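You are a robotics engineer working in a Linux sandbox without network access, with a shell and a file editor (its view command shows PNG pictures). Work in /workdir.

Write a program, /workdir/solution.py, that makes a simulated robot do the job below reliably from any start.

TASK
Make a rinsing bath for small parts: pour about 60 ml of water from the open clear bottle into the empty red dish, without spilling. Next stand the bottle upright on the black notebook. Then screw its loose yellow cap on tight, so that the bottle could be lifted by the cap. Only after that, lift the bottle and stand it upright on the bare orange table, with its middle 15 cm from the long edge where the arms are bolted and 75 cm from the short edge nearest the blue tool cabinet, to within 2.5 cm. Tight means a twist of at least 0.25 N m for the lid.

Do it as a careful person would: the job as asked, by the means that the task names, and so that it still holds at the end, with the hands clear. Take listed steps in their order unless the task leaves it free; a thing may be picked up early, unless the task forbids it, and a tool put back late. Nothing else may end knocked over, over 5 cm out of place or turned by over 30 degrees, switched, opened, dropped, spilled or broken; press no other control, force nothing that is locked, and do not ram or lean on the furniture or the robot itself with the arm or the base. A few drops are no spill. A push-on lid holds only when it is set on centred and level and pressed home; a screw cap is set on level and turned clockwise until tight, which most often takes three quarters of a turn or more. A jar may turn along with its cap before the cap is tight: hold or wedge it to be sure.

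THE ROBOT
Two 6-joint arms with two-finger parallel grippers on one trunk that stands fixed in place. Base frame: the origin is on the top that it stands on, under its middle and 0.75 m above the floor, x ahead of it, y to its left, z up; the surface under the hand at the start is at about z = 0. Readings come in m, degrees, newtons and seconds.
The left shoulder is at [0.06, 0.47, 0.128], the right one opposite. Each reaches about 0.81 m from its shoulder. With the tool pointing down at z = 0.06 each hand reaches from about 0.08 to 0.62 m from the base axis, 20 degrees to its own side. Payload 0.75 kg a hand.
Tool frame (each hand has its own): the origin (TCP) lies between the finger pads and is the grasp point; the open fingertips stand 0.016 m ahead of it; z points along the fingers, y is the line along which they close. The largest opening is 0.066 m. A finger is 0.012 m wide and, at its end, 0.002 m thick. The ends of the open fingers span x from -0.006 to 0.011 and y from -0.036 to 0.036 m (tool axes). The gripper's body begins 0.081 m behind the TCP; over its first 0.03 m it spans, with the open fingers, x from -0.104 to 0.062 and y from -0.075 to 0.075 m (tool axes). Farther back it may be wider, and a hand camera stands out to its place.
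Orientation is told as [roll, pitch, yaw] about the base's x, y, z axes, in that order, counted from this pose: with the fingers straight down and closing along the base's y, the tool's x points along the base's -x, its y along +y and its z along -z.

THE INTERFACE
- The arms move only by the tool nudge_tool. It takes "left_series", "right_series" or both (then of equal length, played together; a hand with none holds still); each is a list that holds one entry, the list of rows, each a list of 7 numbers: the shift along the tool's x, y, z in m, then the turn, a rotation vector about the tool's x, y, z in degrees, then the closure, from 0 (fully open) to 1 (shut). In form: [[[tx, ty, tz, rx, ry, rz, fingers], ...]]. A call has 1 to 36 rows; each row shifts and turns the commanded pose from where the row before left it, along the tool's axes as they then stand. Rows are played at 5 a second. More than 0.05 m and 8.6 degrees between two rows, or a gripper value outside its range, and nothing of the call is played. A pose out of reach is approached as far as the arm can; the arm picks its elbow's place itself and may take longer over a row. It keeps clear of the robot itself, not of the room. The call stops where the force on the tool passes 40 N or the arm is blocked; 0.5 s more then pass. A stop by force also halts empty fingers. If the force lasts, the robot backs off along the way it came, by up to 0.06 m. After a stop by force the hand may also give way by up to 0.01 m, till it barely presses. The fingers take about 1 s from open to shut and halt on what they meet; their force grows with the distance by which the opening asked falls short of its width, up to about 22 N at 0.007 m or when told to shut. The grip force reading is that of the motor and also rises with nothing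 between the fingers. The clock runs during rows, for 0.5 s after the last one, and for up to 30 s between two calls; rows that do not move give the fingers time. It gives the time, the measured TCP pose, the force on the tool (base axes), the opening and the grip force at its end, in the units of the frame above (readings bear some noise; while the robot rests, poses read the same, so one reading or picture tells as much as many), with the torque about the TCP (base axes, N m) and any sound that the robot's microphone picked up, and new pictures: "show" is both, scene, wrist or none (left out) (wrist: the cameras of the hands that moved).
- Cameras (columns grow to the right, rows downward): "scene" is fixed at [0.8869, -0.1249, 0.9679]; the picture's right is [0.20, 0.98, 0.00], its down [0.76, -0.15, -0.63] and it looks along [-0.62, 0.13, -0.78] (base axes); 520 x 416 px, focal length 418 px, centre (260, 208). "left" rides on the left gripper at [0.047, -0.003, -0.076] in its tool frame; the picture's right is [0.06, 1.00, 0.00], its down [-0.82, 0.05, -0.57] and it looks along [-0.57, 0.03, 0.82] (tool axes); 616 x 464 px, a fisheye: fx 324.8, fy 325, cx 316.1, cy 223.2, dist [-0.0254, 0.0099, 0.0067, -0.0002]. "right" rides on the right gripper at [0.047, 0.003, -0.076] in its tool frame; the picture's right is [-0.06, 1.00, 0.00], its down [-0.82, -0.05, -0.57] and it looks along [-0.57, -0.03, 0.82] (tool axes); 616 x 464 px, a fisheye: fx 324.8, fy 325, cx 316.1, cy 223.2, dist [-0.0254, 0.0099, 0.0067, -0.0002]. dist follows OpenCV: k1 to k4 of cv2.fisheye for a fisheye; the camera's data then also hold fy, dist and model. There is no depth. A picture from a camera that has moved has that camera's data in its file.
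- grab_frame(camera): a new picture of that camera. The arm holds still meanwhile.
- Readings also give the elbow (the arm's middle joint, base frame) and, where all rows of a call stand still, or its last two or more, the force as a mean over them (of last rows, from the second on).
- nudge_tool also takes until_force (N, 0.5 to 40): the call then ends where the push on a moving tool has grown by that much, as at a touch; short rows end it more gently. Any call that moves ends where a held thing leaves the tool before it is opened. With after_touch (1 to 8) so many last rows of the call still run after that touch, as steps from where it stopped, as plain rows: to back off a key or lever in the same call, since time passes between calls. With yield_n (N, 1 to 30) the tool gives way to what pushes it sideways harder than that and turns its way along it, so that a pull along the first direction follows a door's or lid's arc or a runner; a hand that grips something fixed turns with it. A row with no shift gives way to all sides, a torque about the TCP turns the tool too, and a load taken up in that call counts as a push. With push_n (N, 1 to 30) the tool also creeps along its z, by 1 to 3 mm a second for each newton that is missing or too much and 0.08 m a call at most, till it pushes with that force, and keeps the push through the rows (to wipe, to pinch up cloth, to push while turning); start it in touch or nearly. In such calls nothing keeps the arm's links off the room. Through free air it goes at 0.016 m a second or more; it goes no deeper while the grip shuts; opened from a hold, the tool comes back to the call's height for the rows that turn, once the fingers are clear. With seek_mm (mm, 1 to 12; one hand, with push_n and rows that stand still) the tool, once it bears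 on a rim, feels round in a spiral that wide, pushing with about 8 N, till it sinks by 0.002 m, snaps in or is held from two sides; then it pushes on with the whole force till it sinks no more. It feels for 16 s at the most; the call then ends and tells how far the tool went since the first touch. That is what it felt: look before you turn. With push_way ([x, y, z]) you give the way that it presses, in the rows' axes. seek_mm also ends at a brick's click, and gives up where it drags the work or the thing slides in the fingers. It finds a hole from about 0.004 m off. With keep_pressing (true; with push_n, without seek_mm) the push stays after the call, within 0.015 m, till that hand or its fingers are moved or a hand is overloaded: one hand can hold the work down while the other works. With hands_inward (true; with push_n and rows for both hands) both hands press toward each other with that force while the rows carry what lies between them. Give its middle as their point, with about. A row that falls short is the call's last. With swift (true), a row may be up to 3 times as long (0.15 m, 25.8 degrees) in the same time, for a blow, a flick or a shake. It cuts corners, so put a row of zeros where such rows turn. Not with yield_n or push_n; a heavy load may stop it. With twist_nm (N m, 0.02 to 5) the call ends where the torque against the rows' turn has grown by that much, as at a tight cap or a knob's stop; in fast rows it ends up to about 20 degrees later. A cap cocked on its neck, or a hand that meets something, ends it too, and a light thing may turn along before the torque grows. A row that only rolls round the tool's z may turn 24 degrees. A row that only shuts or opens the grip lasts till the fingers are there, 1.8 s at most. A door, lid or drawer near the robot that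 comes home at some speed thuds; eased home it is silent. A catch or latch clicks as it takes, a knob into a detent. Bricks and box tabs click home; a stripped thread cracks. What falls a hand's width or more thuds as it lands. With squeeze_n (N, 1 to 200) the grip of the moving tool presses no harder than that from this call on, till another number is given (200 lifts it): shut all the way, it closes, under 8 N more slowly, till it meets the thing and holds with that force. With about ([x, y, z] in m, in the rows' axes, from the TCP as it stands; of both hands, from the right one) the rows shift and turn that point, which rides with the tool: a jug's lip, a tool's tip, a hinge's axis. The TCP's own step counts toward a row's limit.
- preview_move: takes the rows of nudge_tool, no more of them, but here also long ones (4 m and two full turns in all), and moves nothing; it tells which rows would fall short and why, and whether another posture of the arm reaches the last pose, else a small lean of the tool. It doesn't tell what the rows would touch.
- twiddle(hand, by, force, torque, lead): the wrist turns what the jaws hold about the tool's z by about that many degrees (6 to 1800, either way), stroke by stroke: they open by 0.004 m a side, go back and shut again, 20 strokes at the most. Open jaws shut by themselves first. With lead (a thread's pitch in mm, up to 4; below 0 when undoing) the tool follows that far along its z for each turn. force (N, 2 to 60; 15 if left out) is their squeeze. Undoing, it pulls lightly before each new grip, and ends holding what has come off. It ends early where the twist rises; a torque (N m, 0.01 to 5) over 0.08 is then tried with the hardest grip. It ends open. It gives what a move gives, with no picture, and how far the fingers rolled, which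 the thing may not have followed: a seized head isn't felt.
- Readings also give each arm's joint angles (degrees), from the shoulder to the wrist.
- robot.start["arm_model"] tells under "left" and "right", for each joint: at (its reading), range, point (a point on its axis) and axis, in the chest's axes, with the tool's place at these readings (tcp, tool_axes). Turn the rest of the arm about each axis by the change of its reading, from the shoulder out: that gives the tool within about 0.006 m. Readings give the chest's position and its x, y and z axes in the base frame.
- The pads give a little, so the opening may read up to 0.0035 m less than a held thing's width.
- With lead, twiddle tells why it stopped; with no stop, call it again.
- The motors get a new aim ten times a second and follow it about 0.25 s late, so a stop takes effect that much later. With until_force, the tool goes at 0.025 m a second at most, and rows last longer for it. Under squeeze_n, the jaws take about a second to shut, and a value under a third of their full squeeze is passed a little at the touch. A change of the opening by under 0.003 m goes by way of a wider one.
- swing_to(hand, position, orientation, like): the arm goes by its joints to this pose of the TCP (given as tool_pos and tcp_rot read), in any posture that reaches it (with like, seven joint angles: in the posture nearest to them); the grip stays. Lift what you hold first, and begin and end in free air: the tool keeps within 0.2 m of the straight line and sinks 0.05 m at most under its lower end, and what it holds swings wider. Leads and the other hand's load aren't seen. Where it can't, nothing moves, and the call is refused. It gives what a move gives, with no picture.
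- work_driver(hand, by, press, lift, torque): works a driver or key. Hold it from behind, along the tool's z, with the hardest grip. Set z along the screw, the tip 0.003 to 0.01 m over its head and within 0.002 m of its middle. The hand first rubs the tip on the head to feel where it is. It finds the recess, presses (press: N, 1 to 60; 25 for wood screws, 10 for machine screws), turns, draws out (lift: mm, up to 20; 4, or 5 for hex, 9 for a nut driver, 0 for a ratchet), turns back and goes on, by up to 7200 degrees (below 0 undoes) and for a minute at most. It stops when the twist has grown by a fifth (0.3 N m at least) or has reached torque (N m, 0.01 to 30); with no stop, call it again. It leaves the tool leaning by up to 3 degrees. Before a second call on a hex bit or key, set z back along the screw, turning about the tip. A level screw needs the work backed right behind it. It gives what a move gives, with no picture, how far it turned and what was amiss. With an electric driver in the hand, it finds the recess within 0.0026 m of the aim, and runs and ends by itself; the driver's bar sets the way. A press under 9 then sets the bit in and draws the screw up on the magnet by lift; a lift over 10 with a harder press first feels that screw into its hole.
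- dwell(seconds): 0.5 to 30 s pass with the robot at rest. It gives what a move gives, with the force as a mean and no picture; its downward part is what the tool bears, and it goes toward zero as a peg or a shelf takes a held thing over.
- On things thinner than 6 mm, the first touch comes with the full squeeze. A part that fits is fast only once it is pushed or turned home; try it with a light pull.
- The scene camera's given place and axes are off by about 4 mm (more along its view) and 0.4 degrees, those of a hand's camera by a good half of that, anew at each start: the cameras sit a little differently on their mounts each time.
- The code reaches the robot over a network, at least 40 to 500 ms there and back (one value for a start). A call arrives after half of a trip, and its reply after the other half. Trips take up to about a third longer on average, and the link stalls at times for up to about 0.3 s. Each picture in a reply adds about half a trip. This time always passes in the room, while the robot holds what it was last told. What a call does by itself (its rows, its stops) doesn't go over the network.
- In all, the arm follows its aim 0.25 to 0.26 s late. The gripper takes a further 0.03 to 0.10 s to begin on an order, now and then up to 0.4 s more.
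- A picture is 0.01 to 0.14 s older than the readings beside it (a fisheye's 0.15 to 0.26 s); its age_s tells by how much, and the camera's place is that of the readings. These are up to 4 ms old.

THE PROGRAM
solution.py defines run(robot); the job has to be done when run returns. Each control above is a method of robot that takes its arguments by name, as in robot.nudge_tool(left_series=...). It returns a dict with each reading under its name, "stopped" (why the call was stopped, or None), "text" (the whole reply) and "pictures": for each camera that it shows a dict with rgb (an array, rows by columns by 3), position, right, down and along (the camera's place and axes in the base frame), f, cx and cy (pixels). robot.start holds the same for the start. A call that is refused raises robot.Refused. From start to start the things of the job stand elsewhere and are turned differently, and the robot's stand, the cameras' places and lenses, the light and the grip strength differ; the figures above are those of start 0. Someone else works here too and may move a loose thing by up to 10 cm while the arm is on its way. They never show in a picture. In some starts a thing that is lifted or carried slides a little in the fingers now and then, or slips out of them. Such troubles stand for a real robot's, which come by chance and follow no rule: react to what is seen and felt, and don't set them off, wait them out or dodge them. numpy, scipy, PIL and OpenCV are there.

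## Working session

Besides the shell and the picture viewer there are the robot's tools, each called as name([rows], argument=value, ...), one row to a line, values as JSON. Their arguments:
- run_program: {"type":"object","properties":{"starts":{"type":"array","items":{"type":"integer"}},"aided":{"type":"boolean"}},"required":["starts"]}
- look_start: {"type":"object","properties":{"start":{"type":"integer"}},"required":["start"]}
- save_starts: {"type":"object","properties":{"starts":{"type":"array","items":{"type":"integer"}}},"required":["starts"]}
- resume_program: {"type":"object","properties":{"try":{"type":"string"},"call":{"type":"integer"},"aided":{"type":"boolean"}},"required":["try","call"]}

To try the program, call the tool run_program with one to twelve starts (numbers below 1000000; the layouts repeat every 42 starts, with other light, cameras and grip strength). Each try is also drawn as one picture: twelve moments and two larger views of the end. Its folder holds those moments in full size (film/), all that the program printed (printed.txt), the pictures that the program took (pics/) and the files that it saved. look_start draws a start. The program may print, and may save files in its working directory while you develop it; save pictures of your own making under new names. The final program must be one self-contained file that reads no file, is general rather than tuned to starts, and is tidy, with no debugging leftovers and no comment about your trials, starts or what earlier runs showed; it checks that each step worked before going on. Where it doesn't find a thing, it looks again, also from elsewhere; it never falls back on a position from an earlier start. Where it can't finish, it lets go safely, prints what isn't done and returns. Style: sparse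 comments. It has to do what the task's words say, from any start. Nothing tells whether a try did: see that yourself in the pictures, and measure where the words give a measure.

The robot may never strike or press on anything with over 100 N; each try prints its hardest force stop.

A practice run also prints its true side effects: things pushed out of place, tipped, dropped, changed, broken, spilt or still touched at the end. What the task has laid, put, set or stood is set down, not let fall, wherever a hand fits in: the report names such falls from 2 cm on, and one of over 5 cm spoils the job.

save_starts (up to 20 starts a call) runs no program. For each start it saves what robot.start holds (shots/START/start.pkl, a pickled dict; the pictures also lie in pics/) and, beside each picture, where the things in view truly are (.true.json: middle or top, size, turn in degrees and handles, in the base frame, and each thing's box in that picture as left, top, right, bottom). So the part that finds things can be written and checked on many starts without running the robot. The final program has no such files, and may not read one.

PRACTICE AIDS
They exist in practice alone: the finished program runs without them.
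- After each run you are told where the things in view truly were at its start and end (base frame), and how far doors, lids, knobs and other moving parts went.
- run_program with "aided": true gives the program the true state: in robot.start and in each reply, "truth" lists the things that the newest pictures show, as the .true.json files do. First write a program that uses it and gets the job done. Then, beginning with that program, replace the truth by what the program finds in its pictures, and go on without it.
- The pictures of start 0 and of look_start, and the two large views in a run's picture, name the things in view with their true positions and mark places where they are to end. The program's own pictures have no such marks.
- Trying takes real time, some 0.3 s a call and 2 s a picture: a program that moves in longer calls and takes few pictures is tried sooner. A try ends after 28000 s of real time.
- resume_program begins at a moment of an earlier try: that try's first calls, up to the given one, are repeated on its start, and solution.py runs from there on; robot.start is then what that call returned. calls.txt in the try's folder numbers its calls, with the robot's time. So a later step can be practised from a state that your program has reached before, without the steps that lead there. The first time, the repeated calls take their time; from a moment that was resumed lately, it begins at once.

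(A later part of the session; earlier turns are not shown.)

```bash
cd /workdir; ls; wc -l src/*.py; cat src/a_base.py src/b_arm.py
```

```text
dev
pics
runs
shots
solution.py
src
start0
   83 src/a_base.py
  223 src/b_arm.py
  141 src/c_view.py
  171 src/d_find.py
   49 src/e_calib.py
  422 src/f_job.py
 1089 total
"""Pour 60 ml into the dish, cap the bottle on the notebook, then stand it at its place on the table."""
import cv2
import numpy as np
from scipy.ndimage import gaussian_filter1d
from scipy.optimize import least_squares
from scipy.spatial.transform import Rotation
import pickle  #D
np.set_printoptions(precision=4, suppress=True, linewidth=250)  #D
NOTES = []; TAG = ['']  #D
def tag(t): TAG[0] = t; note('==', t)  #D
def note(*a):  #D
    if not NOTES: NOTES.append(open('notes.txt', 'w'))  #D
    print(*a, file=NOTES[0], flush=True)  #D

UP = np.array([0.0, 0.0, 1.0])


class Failed(Exception):
    pass


# ---------------------------------------------------------------- geometry

def turn(v):
    """Rotation matrix of a rotation vector in degrees."""
    return cv2.Rodrigues(np.radians(np.asarray(v, float)))[0]


def turn_of(R):
    return Rotation.from_matrix(R).as_rotvec(degrees=True)


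def Ry(a):
    return turn([0, a, 0])


def Rz(a):
    return turn([0, 0, a])


def tool_axes(heading, down, roll=0.0):
    return Rz(heading) @ Ry(90 + down) @ Rz(roll)


def way(heading):
    return Rz(heading)[:, 0]


def bearing(v):
    return np.degrees(np.arctan2(v[1], v[0]))


def wrap(a):
    return (a + 180) % 360 - 180


def norm(v):
    return np.linalg.norm(v, axis=-1)


def flat(v):
    return np.array([v[0], v[1], 0.0])


def circle(radius, z=0.0, n=72):
    a = np.linspace(0, 2 * np.pi, n, endpoint=False)
    return np.stack([radius * np.cos(a), radius * np.sin(a), np.full(n, z)], -1)


def grid(centre, half, step):
    axes = [c + np.arange(-h, h + 1e-9, step) if h else [c] for c, h in zip(centre, half)]
    return np.stack(np.meshgrid(*axes, indexing='ij'), -1).reshape(-1, 3)


def robust_fit(residual, x, scale, rounds=5):
    x = np.array(x, float)
    for _ in range(rounds):
        r = residual(x)
        J = np.stack([(residual(x + 1e-5 * e) - r) / 1e-5 for e in np.eye(len(x))], 1)
        w = 1 / np.sqrt(1 + (r / scale) ** 2)
        x -= np.linalg.lstsq(J * w[:, None], r * w, rcond=None)[0]
    return x


# ---------------------------------------------------------------- arms

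UPPER_ARM = np.array([0.0595, 0.0, 0.3])
FOREARM, HAND = 0.3, 0.1997
OPEN, FINGERTIP = 0.066, 0.016
STIFFNESS = np.array([100, 200, 400, 30, 60, 10.4])  # N m per radian
MOVING_JOINTS = [0, 1, 3, 4, 5, 6]


def camera_pose(picture):
    axes = np.array([picture['right'], picture['down'], picture['along']], float).T
    return np.array(picture['position'], float), Rotation.from_matrix(axes).as_matrix()


class Arm:
    """Moves one arm by aims in joint space, corrected for its joint offsets and its sag."""

    def __init__(self, robot, side):
        self.robot, self.side = robot, side
        model = robot.start['arm_model'][side]
        self.shoulder = np.array(model['point'][1]) + robot.start['chest position']
        self.range = np.array(model['range'])[MOVING_JOINTS]
        self.offset, self.lift = np.zeros(6), 0.0
        self.q = np.array([0, -20, 90, 0, 100, 0.0])
        if side == 'right':
            self.q = np.array(robot.start['right_joint angles'])[MOVING_JOINTS]
        self.read(robot.start)
        self.closure = 0.0
        self.closure = 0.0 if self.width > 0.063 else 1.0 if self.reply[side + '_grip_force'] > 5 else 1 - self.width / 0.066  #D
        p, R = self.forward(self.q)
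        c, axes = camera_pose(robot.start['pictures'][side]) if side in robot.start['pictures'] else camera_pose(robot.grab_frame(camera=side)['pictures'][side])  #D
        #R c, axes = camera_pose(robot.start['pictures'][side])
        self.read_mount = self.mount = (R.T @ (c - p), R.T @ axes)
        self.home = self.q.copy()
        self.resync()

    def forward(self, q):
        swing = Rz(q[0])
        fore = swing @ Ry(q[1] + q[2])
        R = fore @ Rz(q[3]) @ Ry(q[4]) @ Rz(q[5])
        return self.shoulder + swing @ Ry(q[1]) @ UPPER_ARM + fore[:, 2] * FOREARM + R[:, 2] * HAND, R

    def inverse(self, p, R, near):
        wrist = p - R[:, 2] * HAND - self.shoulder
        far, upper = norm(wrist), norm(UPPER_ARM)

        def corner(a, b):
            return np.degrees(np.arccos(np.clip((a * a + far * far - b * b) / (2 * a * far), -1, 1)))

        lean = np.degrees(np.arccos(wrist[2] / far))
        q2 = lean - corner(upper, FOREARM) - np.degrees(np.arctan2(UPPER_ARM[0], UPPER_ARM[2]))
        fore = lean + corner(FOREARM, upper)
        M = (Rz(bearing(wrist)) @ Ry(fore)).T @ R
        a, b, c = bearing(M[:, 2]), np.degrees(np.arccos(np.clip(M[2, 2], -1, 1))), bearing([-M[2, 0], M[2, 1]])
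        steps = [wrap(np.array(w) - near[3:]) for w in ((a, b, c), (a + 180, -b, c + 180))]
        return np.r_[bearing(wrist), q2, fore - q2, near[3:] + min(steps, key=lambda s: np.abs(s).sum())]

    def pose(self, q):
        p, R = self.forward(q)
        return p + UP * self.lift, R

    def solve(self, p, R, near=None):
        return self.inverse(p - UP * self.lift, R, self.goal if near is None else near)

    def facing(self, p, down=90.0, roll=0.0):
        """Joint angles with the tool at p, pointing away from the shoulder and down."""
        heading = bearing(p - self.shoulder)
        return self.solve(p, tool_axes(heading, down, roll), np.array([heading, 0, 90, 0, 100, roll]))

    def sideways(self, p, down):
        """Joint angles with the tool at p, turned to the left far enough for the wrist to stay off the shoulder."""
        radial = bearing(p - self.shoulder)
        for heading in radial + np.arange(40, 120, 5):
            if norm(flat(p - self.shoulder) - way(heading) * HAND) > 0.16:
                break
        return self.solve(p, tool_axes(heading, down), np.array([radial, 0, 130, 100, 80, -120]))

    def polar(self, radius, heading, z):
        return flat(self.shoulder) + way(heading) * radius + UP * z

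    def margin(self, q):
        """Degrees left to the nearest joint limit."""
        q = q - self.offset
        return min(np.minimum(q - self.range[:, 0], self.range[:, 1] - q).min(), q[2] - 20)

    def read(self, reply):
        self.reply = reply
        R = Rotation.from_euler('xyz', reply[self.side + '_tcp_rot'], degrees=True).as_matrix() @ Ry(180)
        self.q = self.inverse(np.array(reply[self.side + '_tool_pos']), R, self.q)
        self.width, self.twist = reply[self.side + '_width'], reply[self.side + '_ft_torque'][2]
        self.p, self.R = self.pose(self.q + self.offset)

    def resync(self):
        self.sent, self.goal, self.trim = self.q.copy(), self.q + self.offset, np.zeros(6)

    @property
    def aim(self):
        return self.pose(self.goal)

    def line(self, poses, step=0.03, swing=6.0):
        q, (p0, R0), path = self.goal, self.aim, []
        for p1, R1 in poses:
            spin = turn_of(R0.T @ R1)
            n = max(1, int(np.ceil(max(norm(p1 - p0) / step, norm(spin) / swing) - 1e-6)))
            for u in np.arange(1, n + 1) / n:
                q = self.solve(p0 + (p1 - p0) * u, R0 @ turn(spin * u), q)
                path.append(q)
            p0, R0 = p1, R1
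        return path

    def arc(self, *stations, step=0.03, swing=7.0):
        path = []
        for a, b in zip((self.goal,) + stations, stations):
            poses = [self.forward(a + (b - a) * u) for u in np.linspace(0, 1, 9)]
            n = 8 * max(max(norm(s[0] - r[0]) / step, norm(turn_of(r[1].T @ s[1])) / swing)
                        for r, s in zip(poses, poses[1:]))
            n = int(max(n, np.abs(b - a).max() / (1.5 * swing))) + 1
            path += [a + (b - a) * i / n for i in range(1, n + 1)]
        return path

    def play(self, path, **options):
        """Follow a path of joint angles. False if the robot stopped on the way."""
        if min(self.margin(q) for q in path) < -1:
            note('LIMIT', [q for q in path if self.margin(q) < -1][0])  #D
            raise Failed('a pose is out of reach')
        for first in range(0, len(path), 36):
            rows, (p0, R0) = [], self.forward(self.sent)
            for q in path[first:first + 36]:
                self.goal, self.sent = q, q - self.offset + self.trim
                p1, R1 = self.forward(self.sent)
                rows.append([float(x) for x in (*(R0.T @ (p1 - p0)), *turn_of(R0.T @ R1), self.closure)])
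                p0, R0 = p1, R1
            self.read(self.robot.nudge_tool(**{self.side + '_series': [rows]}, **options))
            self.say('  .', len(rows))  #D
            if self.reply['stopped']:
                self.resync()
                return False
        return True

    def follow(self, path):
        if not self.play(path):
            raise Failed('the arm was stopped on its way')

    def go(self, p, R=None, step=0.03, swing=6.0):
        self.follow(self.line([(p, self.aim[1] if R is None else R)], step, swing))

    def settle(self, tries=2, within=0.0015):
        for _ in range(tries):
            p, R = self.aim
            if norm(p - self.p) < within and norm(turn_of(self.R.T @ R)) < 0.6:
                break
            self.trim += self.goal - self.offset - self.q
            self.play([self.goal])

    def steer(self, p, within=0.0004):
        """Bring the tool closely to p. It comes in the same way each time, so that friction holds it back alike."""
        R = self.aim[1]
        back = self.solve(p + UP * 0.012 + way(bearing(p - self.shoulder) + 90) * 0.004, R)
        goal = self.solve(p, R)
        for _ in range(7):
            self.follow([back, back, (back + goal) / 2, goal])
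            if norm(flat(p - self.p)) < within and abs(p[2] - self.p[2]) < 3 * within:
                break
            self.trim += self.solve(2 * p - self.p, R) - goal

    def roll(self, angle, swing=8.0):
        return self.arc(np.r_[self.goal[:5], angle], swing=swing)

    def touch_down(self, depth, step=0.002):
        """Go down until the tool stops following. False if it met nothing."""
        heights = [self.p[2]]
        for _ in range(int(depth / step)):
            self.go(self.aim[0] - UP * step)
            heights.append(self.p[2])
            if len(heights) > 3 and heights[-4] - heights[-1] < 1.3 * step:
                return True
        return False

    def lean(self, newtons):
        """Press down that much harder by winding up the joints' springs, which keeps the tool in its place."""
        z = self.forward(self.q)[0][2]
        levers = np.array([z - self.forward(self.q + np.degrees(1e-4) * e)[0][2] for e in np.eye(6)]) / 1e-4
        self.trim += np.degrees(levers * newtons / STIFFNESS)
        return self.play([self.goal] * 2)

    def grip(self, closure):
        self.closure = closure
        self.play([self.goal])

    def wait(self, seconds):
        self.read(self.robot.dwell(seconds=seconds))

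    def picture(self):
        """A new picture and the joint angles at which it was taken."""
        reply = self.robot.grab_frame(camera=self.side)  #D
        picture = reply['pictures'][self.side]  #D
        #R picture = self.robot.grab_frame(camera=self.side)['pictures'][self.side]
        c, axes = camera_pose(picture)
        R = axes @ self.read_mount[1].T
        self.q = self.inverse(c - R @ self.read_mount[0], R, self.q)
        self.p, self.R = self.pose(self.q + self.offset)
        self.keep(picture, reply.get('truth'))  #D
        return picture, self.q

    def camera(self, q):
        p, R = self.pose(q + self.offset)
        return p + R @ self.mount[0], R @ self.mount[1]

    def look(self):
        picture, q = self.picture()
        return View(picture, *self.camera(q), self.width)

    def keep(self, picture, truth):  #D
        with open('log.pkl', 'ab') as f: pickle.dump(dict(side=self.side, pic=picture, q=self.q, cam=self.camera(self.q), p=self.p, R=self.R, truth=truth, closure=self.closure, width=self.width, tag=TAG[0], t=self.reply['t'], offset=self.offset, lift=self.lift, mount=self.mount), f)  #D
        NOTES.append(0) if NOTES else note('start')  #D
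        note('  pic', len(NOTES) - 2, self.side, *[(t['name'][-6:], t['centre'], t.get('yaw'), t.get('tilt')) for t in truth or [] if t['name'] in ('water bottle', 'lid')])  #D

    def say(self, *tag):  #D
        d = self.reply; p, R = self.aim; s = self.side  #D
        extra = [l for l in d['text'].split('\n') if not l.startswith(('left_', 'right_', 'chest', 't:', 'right joints', 'left joints', 'stops so far'))]  #D
        note(*tag, s[0], 't', d['t'], 'p', self.p, 'e', np.round((p - self.p) * 1000, 1), np.round(turn_of(R @ self.R.T), 1), 'q', self.q.round(1), 'F', d[s + '_ft_force'], 'Tz', d[s + '_ft_torque'][2], 'w', self.width, d[s + '_grip_force'], d['stopped'] or '', *extra)  #D
```

```bash
cd /workdir; cat src/c_view.py src/d_find.py
```

```text
# ---------------------------------------------------------------- pictures

OPEN_FINGERS = np.array([[(0, 232), (218, 140), (228, 200), (160, 464), (0, 464)],
                         [(616, 222), (400, 134), (394, 196), (462, 464), (616, 464)]])
HALF_SHUT_FINGERS = np.array([[(0, 255), (255, 148), (264, 195), (235, 464), (0, 464)],
                              [(616, 245), (365, 143), (358, 192), (388, 464), (616, 464)]])


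class View:
    """A hand camera's picture, with the camera's place c and axes R."""

    def __init__(self, picture, c, R, width=OPEN):
        self.img = picture['rgb'].astype(np.float32)
        self.c, self.R = c, R
        self.f = np.array([picture['f'], picture['fy']])
        self.middle = np.array([picture['cx'], picture['cy']])
        self.dist = np.r_[picture['dist'][::-1], 1.0]
        self.clear = np.zeros(self.img.shape[:2], np.float32)
        self.clear[3:-3, 3:-3] = 1
        cv2.fillPoly(self.clear, np.int32(HALF_SHUT_FINGERS + (OPEN_FINGERS - HALF_SHUT_FINGERS) * (2 * width / OPEN - 1)), 0)

    def hide(self, points):
        """Leave out what lies behind a convex thing."""
        cv2.fillConvexPoly(self.clear, cv2.convexHull(np.int32(self.project(points))), 0)
        return self

    def project(self, points):
        X = (points - self.c) @ self.R
        r = np.hypot(X[..., 0], X[..., 1]) + 1e-12
        t = np.arctan2(r, X[..., 2])
        return X[..., :2] * (t * np.polyval(self.dist, np.minimum(t * t, 2)) / r)[..., None] * self.f + self.middle

    def scale(self, point):
        """Pixels per metre at a point."""
        return self.f[0] / norm(point - self.c)

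    def red(self):
        r, g, b = cv2.split(self.img + 6)
        return np.minimum(r - g, r - 2 * g + b) / (r + g + b)

    def yellow(self):
        r, g, b = cv2.split(self.img + 8)
        return np.clip((np.minimum(g, 1.1 * r) * 2 - r - b) / (r + g + b), -0.05, 1)

    def grey(self):
        r, _, b = cv2.split(blur(self.img, 1) + 5)
        return -np.abs(np.log(b / r) + 0.05)


def sample(img, uv):
    points = np.float32(uv).reshape(-1, 2)
    padded = np.vstack([points, np.zeros((-len(points) % 1000, 2), np.float32)]).reshape(-1, 1000, 2)
    values = cv2.remap(img, padded, None, cv2.INTER_LINEAR, borderMode=cv2.BORDER_REPLICATE)
    return values.reshape(-1, *img.shape[2:])[:len(points)].reshape(uv.shape[:-1] + img.shape[2:])


def blur(img, sigma):
    return cv2.GaussianBlur(img, (0, 0), sigma)


def silhouette(view, centre, points, n=72):
    """Points along the outline of a convex thing, as offsets from its centre."""
    rays = centre + points - view.c
    axes = np.linalg.svd((centre - view.c)[None])[2]
    plane = rays @ axes[1:].T / (rays @ axes[0])[:, None]
    hull = cv2.convexHull(np.float32(plane * 1000), returnPoints=False)[:, 0]
    hull = np.r_[hull, hull[0]]
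    length = np.r_[0, np.cumsum(norm(np.diff(plane[hull], axis=0)))]
    at = (np.arange(n) + 0.5) / n * length[-1]
    return np.stack([np.interp(at, length, points[hull, k]) for k in range(3)], 1)


def outward(uv):
    normal = (np.roll(uv, -1, 0) - np.roll(uv, 1, 0))[:, ::-1] * [1, -1]
    normal /= norm(normal)[:, None] + 1e-9
    return normal * np.sign(((uv - uv.mean(0)) * normal).sum())


def summit(t, score):
    """Place and height of each row's highest peak."""
    i = np.clip(np.argmax(score, 1), 1, len(t) - 2)
    a, b, c = (score[np.arange(len(score)), i + k] for k in (-1, 0, 1))
    shift = np.clip(0.5 * (a - c) / np.minimum(a - 2 * b + c, -1e-9), -1, 1)
    return t[i] + (t[1] - t[0]) * shift, b * ((b >= a) & (b >= c))


def trace(view, feature, uv, reach, ridge):
    """Where a feature falls off (or peaks) across a closed curve of the picture."""
    normal = outward(uv)
    t = np.arange(-reach, reach + 0.1, 0.5)
    lines = uv[:, None] + t[:, None] * normal[:, None]
    along = (normal[:, ::-1] * [1, -1])[:, None]
    profile = sum(sample(feature, lines + k * along) for k in (-1, 0, 1)) / 3
    score = gaussian_filter1d(profile, 1.6, axis=1, order=0 if ridge else 1, mode='nearest')
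    shift, strength = summit(t, score if ridge else -2 * score)
    return uv + shift[:, None] * normal, normal, strength, sample(view.clear, lines).min(1) > 0.5


def placed(pose, points):
    return pose[:3] + points @ turn(pose[3:]).T


def fit_curve(view, feature, curve, pose, free, reach, least, ridge=False, use=None):
    """Refine the free parts of a pose so that a curve lies on the picture's edges.

    Gives the pose, the share of the curve in sight, and the share of that which fits."""
    pose, free = np.array(pose, float), list(free)
    for reach in (reach, (reach + 3) / 2, 3.5, 3):
        points = curve(pose) if callable(curve) else curve
        found, normal, strength, seen = trace(view, feature, view.project(placed(pose, points)), reach, ridge)
        if use is not None:
            seen &= use(placed(pose, points))
        good = seen & (strength > least)
        if good.sum() < 12:
            return pose, seen.mean(), 0.0

        def miss(x):
            trial = pose.copy()
            trial[free] = x
            return ((view.project(placed(trial, points)) - found) * normal).sum(1)[good]

        pose[free] = robust_fit(miss, pose[free], reach / 5)
    return pose, seen.mean(), (np.abs(miss(pose[free])) < 1.2).sum() / seen.sum()


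def search(view, feature, centres, inside, outside=None):
    """The centre at which a feature is highest on some points, against others round them."""
    def mean(points):
        uv = view.project(centres[:, None] + points)
        clear = sample(view.clear, uv)
        return (sample(feature, uv) * clear).sum(1) / (clear.sum(1) + 1e-6), clear.mean(1)

    score, clear = mean(inside)
    if outside is not None:
        around, clear_around = mean(outside)
        score, clear = score - around, np.minimum(clear, clear_around + 0.1)
    score = np.where(clear > 0.55, score * np.minimum(clear + 0.2, 1), -1)
    best = np.argmax(score)
    return centres[best], score[best]


# ---------------------------------------------------------------- finding things

DISH_RADIUS, DISH_TOP = 0.064, 0.041
CAP_RADIUS, CAP_HEIGHT = 0.0157, 0.013
RING_RADIUS, BAR_LENGTH, RING_HEIGHT, BOTTLE_HEIGHT = 0.015, 0.0312, 0.2035, 0.213
LABEL_LINES = 0.0662, 0.1152
BOOK_HALF, BOOK_TOP, BOOK_THICK = np.array([0.0525, 0.074]), 0.019, 0.011
CAP = np.vstack([circle(r, z) for r, z in ((0.0157, 0), (0.0157, 0.0113), (0.0152, 0.0125), (0.014, 0.013))])


def fit_dish(view, pose, free=range(5), reach=12):
    pose, seen, fits = fit_curve(view, view.img[..., 0] - view.img[..., 1], circle(DISH_RADIUS), pose, free, reach, 3)
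    note('    dish', pose, round(seen, 2), round(fits, 2))  #D
    return pose if seen > 0.55 and fits > 0.7 else None


def find_dish(view, near, half, rise=0.0):
    """Pose of the dish's rim."""
    centres = grid(near, [half, half, rise], 0.006)
    inside = np.vstack([circle(0.055, n=16), circle(0.03, n=6)])
    centre, score = search(view, blur(np.clip(view.red(), 0, 0.3), 2), centres, inside, circle(0.078, 0.004, 16))
    note('    dish search', centre, round(score, 2))  #D
    if score < 0.1:
        return None
    centre, _ = search(view, blur(view.img[..., 0] - view.img[..., 1], 1.5), grid(centre, [0.03, 0.03, rise], 0.003),
                       circle(DISH_RADIUS - 0.004, n=24), circle(DISH_RADIUS + 0.005, n=24))
    return fit_dish(view, np.r_[centre, 0, 0, 0], reach=8)


def water_in(view, rim):
    """Millilitres in the dish, from where the water's edge stands on its far wall."""
    angles = np.radians(bearing(rim[:3] - view.c) + np.linspace(-50, 50, 101))[:, None]
    z = np.arange(-0.036, -0.008, 0.0002)
    radius = 0.0625 + 0.26 * z
    wall = np.stack([radius * np.cos(angles), radius * np.sin(angles), z + 0 * angles], -1)
    rise = gaussian_filter1d(np.median(sample(view.red(), view.project(placed(rim, wall))), 0), 4, order=1)
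    level, strength = summit(z, rise[None])
    note('    water', np.round(level * 1000, 2), np.round(strength * 1000, 2))  #D
    return (level[0] + 0.0311) * 1e4 if strength[0] > 0.0037 else 0.0


def fit_cap(view, centre, free=range(3), reach=8):
    pose, seen, fits = fit_curve(view, view.yellow(), lambda pose: silhouette(view, pose[:3], CAP),
                                 np.r_[centre, 0, 0, 0], free, reach, 0.006)
    note('    cap', pose[:3], round(seen, 2), round(fits, 2))  #D
    return pose[:3] if seen > 0.6 and fits > 0.65 else None


def fit_cap_top(view, centre):
    """The cap on the bottle, by the upper part of its outline."""
    pose, seen, fits = fit_curve(view, view.yellow(), lambda pose: silhouette(view, pose[:3], CAP),
                                 np.r_[centre, 0, 0, 0], (0, 1), 10, 0.006, use=lambda p: p[:, 2] > centre[2] + 0.002)
    note('    cap top', pose[:3], round(seen, 2), round(fits, 2))  #D
    return pose[:3] if seen > 0.3 and fits > 0.65 else None


def find_cap(view, near, half):
    """Middle of the cap's underside."""
    inside = np.vstack([circle(0.012, 0.011, 10), circle(0.005, 0.011, 3)])
    yellow, (r, g, b) = view.yellow(), cv2.split(view.img)
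    table = np.median(np.r_[0.04, yellow[(r > 1.15 * g) & (g > 1.3 * b) & (r < 1.6 * g) & (view.clear > 0)]])
    centre, score = search(view, blur(np.clip(yellow - table, 0, 0.1), 1), grid(near, [half, half, 0], 0.003), inside,
                           circle(0.026, 0.007, 12))
    note('    cap search', centre, round(score, 2))  #D
    return fit_cap(view, centre, (0, 1)) if score > 0.04 else None


def ring_band(view, centre):
    """How much yellower each pixel is than its surroundings, for bands as thin as the ring."""
    size = 2 * int(0.004 * view.scale(centre) + 1.5) + 1
    return cv2.morphologyEx(blur(view.yellow(), max(0.8, size / 12)), cv2.MORPH_TOPHAT,
                            cv2.getStructuringElement(cv2.MORPH_ELLIPSE, (size, size)))


def near_side(view, centre, points):
    """Which points of the ring are not behind the neck."""
    return (points - centre) @ (view.c - centre) > -0.3 * RING_RADIUS * norm(view.c - centre)


def fit_ring(view, centre, free=range(3), reach=8, tilt=np.zeros(3)):
    pose, seen, fits = fit_curve(view, ring_band(view, centre), circle(RING_RADIUS), np.r_[centre, tilt], free,
                                 reach, 0.025, True, lambda points: near_side(view, centre, points))
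    note('    ring', pose[:3], round(seen, 2), round(fits, 2))  #D
    return pose[:3] if seen > 0.3 and fits > 0.6 else None


def find_ring(view, near, half, rise=0.0, free=(0, 1)):
    """Middle of the yellow ring on the bottle's neck."""
    band = np.minimum(ring_band(view, near), 0.1)
    centre, score = search(view, band, grid(near, [half, half, rise], 0.002), circle(RING_RADIUS, n=20),
                           circle(RING_RADIUS + 0.006, n=12))
    note('    ring search', centre, round(score, 3))  #D
    return fit_ring(view, centre, free, 5) if score > 0.025 else None


def find_ring_from_side(view, near):
    """Middle of the ring from about its own height, where it shows as a bar."""
    r, g, b = cv2.split(view.img)
    side = way(bearing(near - view.c) + 90)
    across, up = np.arange(-0.04, 0.04, 0.00025), np.arange(-0.016, 0.016, 0.00025)
    gold = sample(np.minimum(r, 1.3 * g) - b, view.project(near + across[:, None] * side + up[:, None, None] * UP))
    bar = cv2.morphologyEx(blur(gold, 2), cv2.MORPH_TOPHAT, np.ones((41, 1)))
    row, column = np.unravel_index(np.argmax(cv2.blur(bar, (110, 9))), bar.shape)
    slope = gaussian_filter1d(bar[max(row - 6, 0):row + 7].mean(0), 3, order=1)
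    ends, strength = summit(across, np.array([slope * (across < across[column] - 0.008),
                                              -slope * (across > across[column] + 0.008)]))
    ring = view.c + (near + ends.mean() * side + up[row] * UP - view.c) * BAR_LENGTH / (ends[1] - ends[0])
    note('    ring side', ring, (ring - near) @ Rz(bearing(near - view.c)) * 1000, strength.round(1))  #D
    return ring if strength.min() > 2 and norm(ring - near) < 0.025 else None


def label_drop(view, foot, axes):
    """How far below its expected place the label of a held bottle is, by the green lines round its ends."""
    z, angles = np.arange(0.04, 0.14, 0.00025)[:, None], np.radians(np.linspace(135, 225, 46))
    side = np.stack([0.031 * np.cos(angles) + 0 * z, 0.031 * np.sin(angles) + 0 * z, z + 0 * angles], -1)
    uv = view.project(foot + side @ axes.T)
    r, g, b = np.moveaxis(sample(view.img, uv) + 5, -1, 0)
    green = np.percentile(np.log(g / np.maximum(r, b)) * (uv[..., 1] > 0), 35, axis=1)
    line = np.clip(gaussian_filter1d(green, 3) - gaussian_filter1d(green, 16), -0.05, 0.05)
    drops = np.arange(-0.012, 0.056, 0.00025)
    band, thin = (np.interp(height - drops, z[:, 0], line, 0, 0) for height in LABEL_LINES)
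    score = gaussian_filter1d(band + 1.5 * thin, 3)
    note('    label', np.round(drops[np.argmax(score)] * 1000, 1), score.max().round(3))  #D
    return drops[np.argmax(score)] if score.max() > 0.025 else None


def rectangle(half, z=0.0, n=6):
    corners = np.array([(1, 1), (-1, 1), (-1, -1), (1, -1), (1, 1)]) * half
    at = np.arange(4 * n) / n
    return np.stack([np.interp(at, range(5), corners[:, 0]), np.interp(at, range(5), corners[:, 1]), 0 * at + z], 1)


def fit_book(view, pose):
    box = np.vstack([rectangle(BOOK_HALF, z, 1) for z in (0, -BOOK_THICK)])

    def outline(pose):
        R = turn(pose[3:])
        return silhouette(view, pose[:3], box @ R.T) @ R

    pose, seen, fits = fit_curve(view, view.grey(), outline, pose, (0, 1, 5), 12, 0.03)
    note('    book', pose, round(seen, 2), round(fits, 2))  #D
    return pose if seen > 0.5 and fits > 0.4 else None


def find_book(view, near, half):
    """Pose of the notebook's cover."""
    grey = blur(np.clip(view.grey(), -0.5, -0.2), 2)
    inside = np.vstack([rectangle(BOOK_HALF - 0.01, n=4), rectangle(BOOK_HALF / 2, n=1)])
    outside, centres = rectangle(BOOK_HALF + 0.018, n=4), grid(near, [half, half, 0], 0.008)
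    (centre, score), yaw = max(((search(view, grey, centres, inside @ Rz(a).T, outside @ Rz(a).T), a)
                                for a in range(0, 180, 12)), key=lambda found: found[0][1])
    note('    book search', centre, yaw, round(score, 2))  #D
    return fit_book(view, np.r_[centre, 0, 0, yaw]) if score > 0.2 else None



def find_table_edge(view, near, facing):
    """A point on the edge that faces a bearing, and its normal. The top is yellower than the floor."""
    r, g, b = cv2.split(blur(view.img, 1) + 4)
    orange = cv2.erode(np.float32((r > 1.1 * g) & (g > 1.25 * b) & (g > 0.5 * np.median(g)) & (view.clear > 0)),
                       np.ones((9, 9)))
    across, along, lines = np.arange(-0.13, 0.13, 0.001), np.arange(-0.12, 0.12, 0.003), []
    for a in facing + np.arange(-6, 6.1, 0.5):
        uv = view.project(near + along[:, None, None] * way(a + 90) + across[:, None] * way(a))
        fall = -gaussian_filter1d(sample(np.log(g / r), uv), 2.5, axis=1, order=1, mode='nearest')
        score = (np.clip(fall, -0.02, 0.02) * sample(orange, uv)).mean(0)
        lines.append((score.max(), near + way(a) * across[np.argmax(score)], way(a)))
    score, point, normal = max(lines, key=lambda line: line[0])
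    note('    edge', round(score, 4), point, round(bearing(normal), 1))  #D
    return (point, normal) if score > 0.003 else None
```

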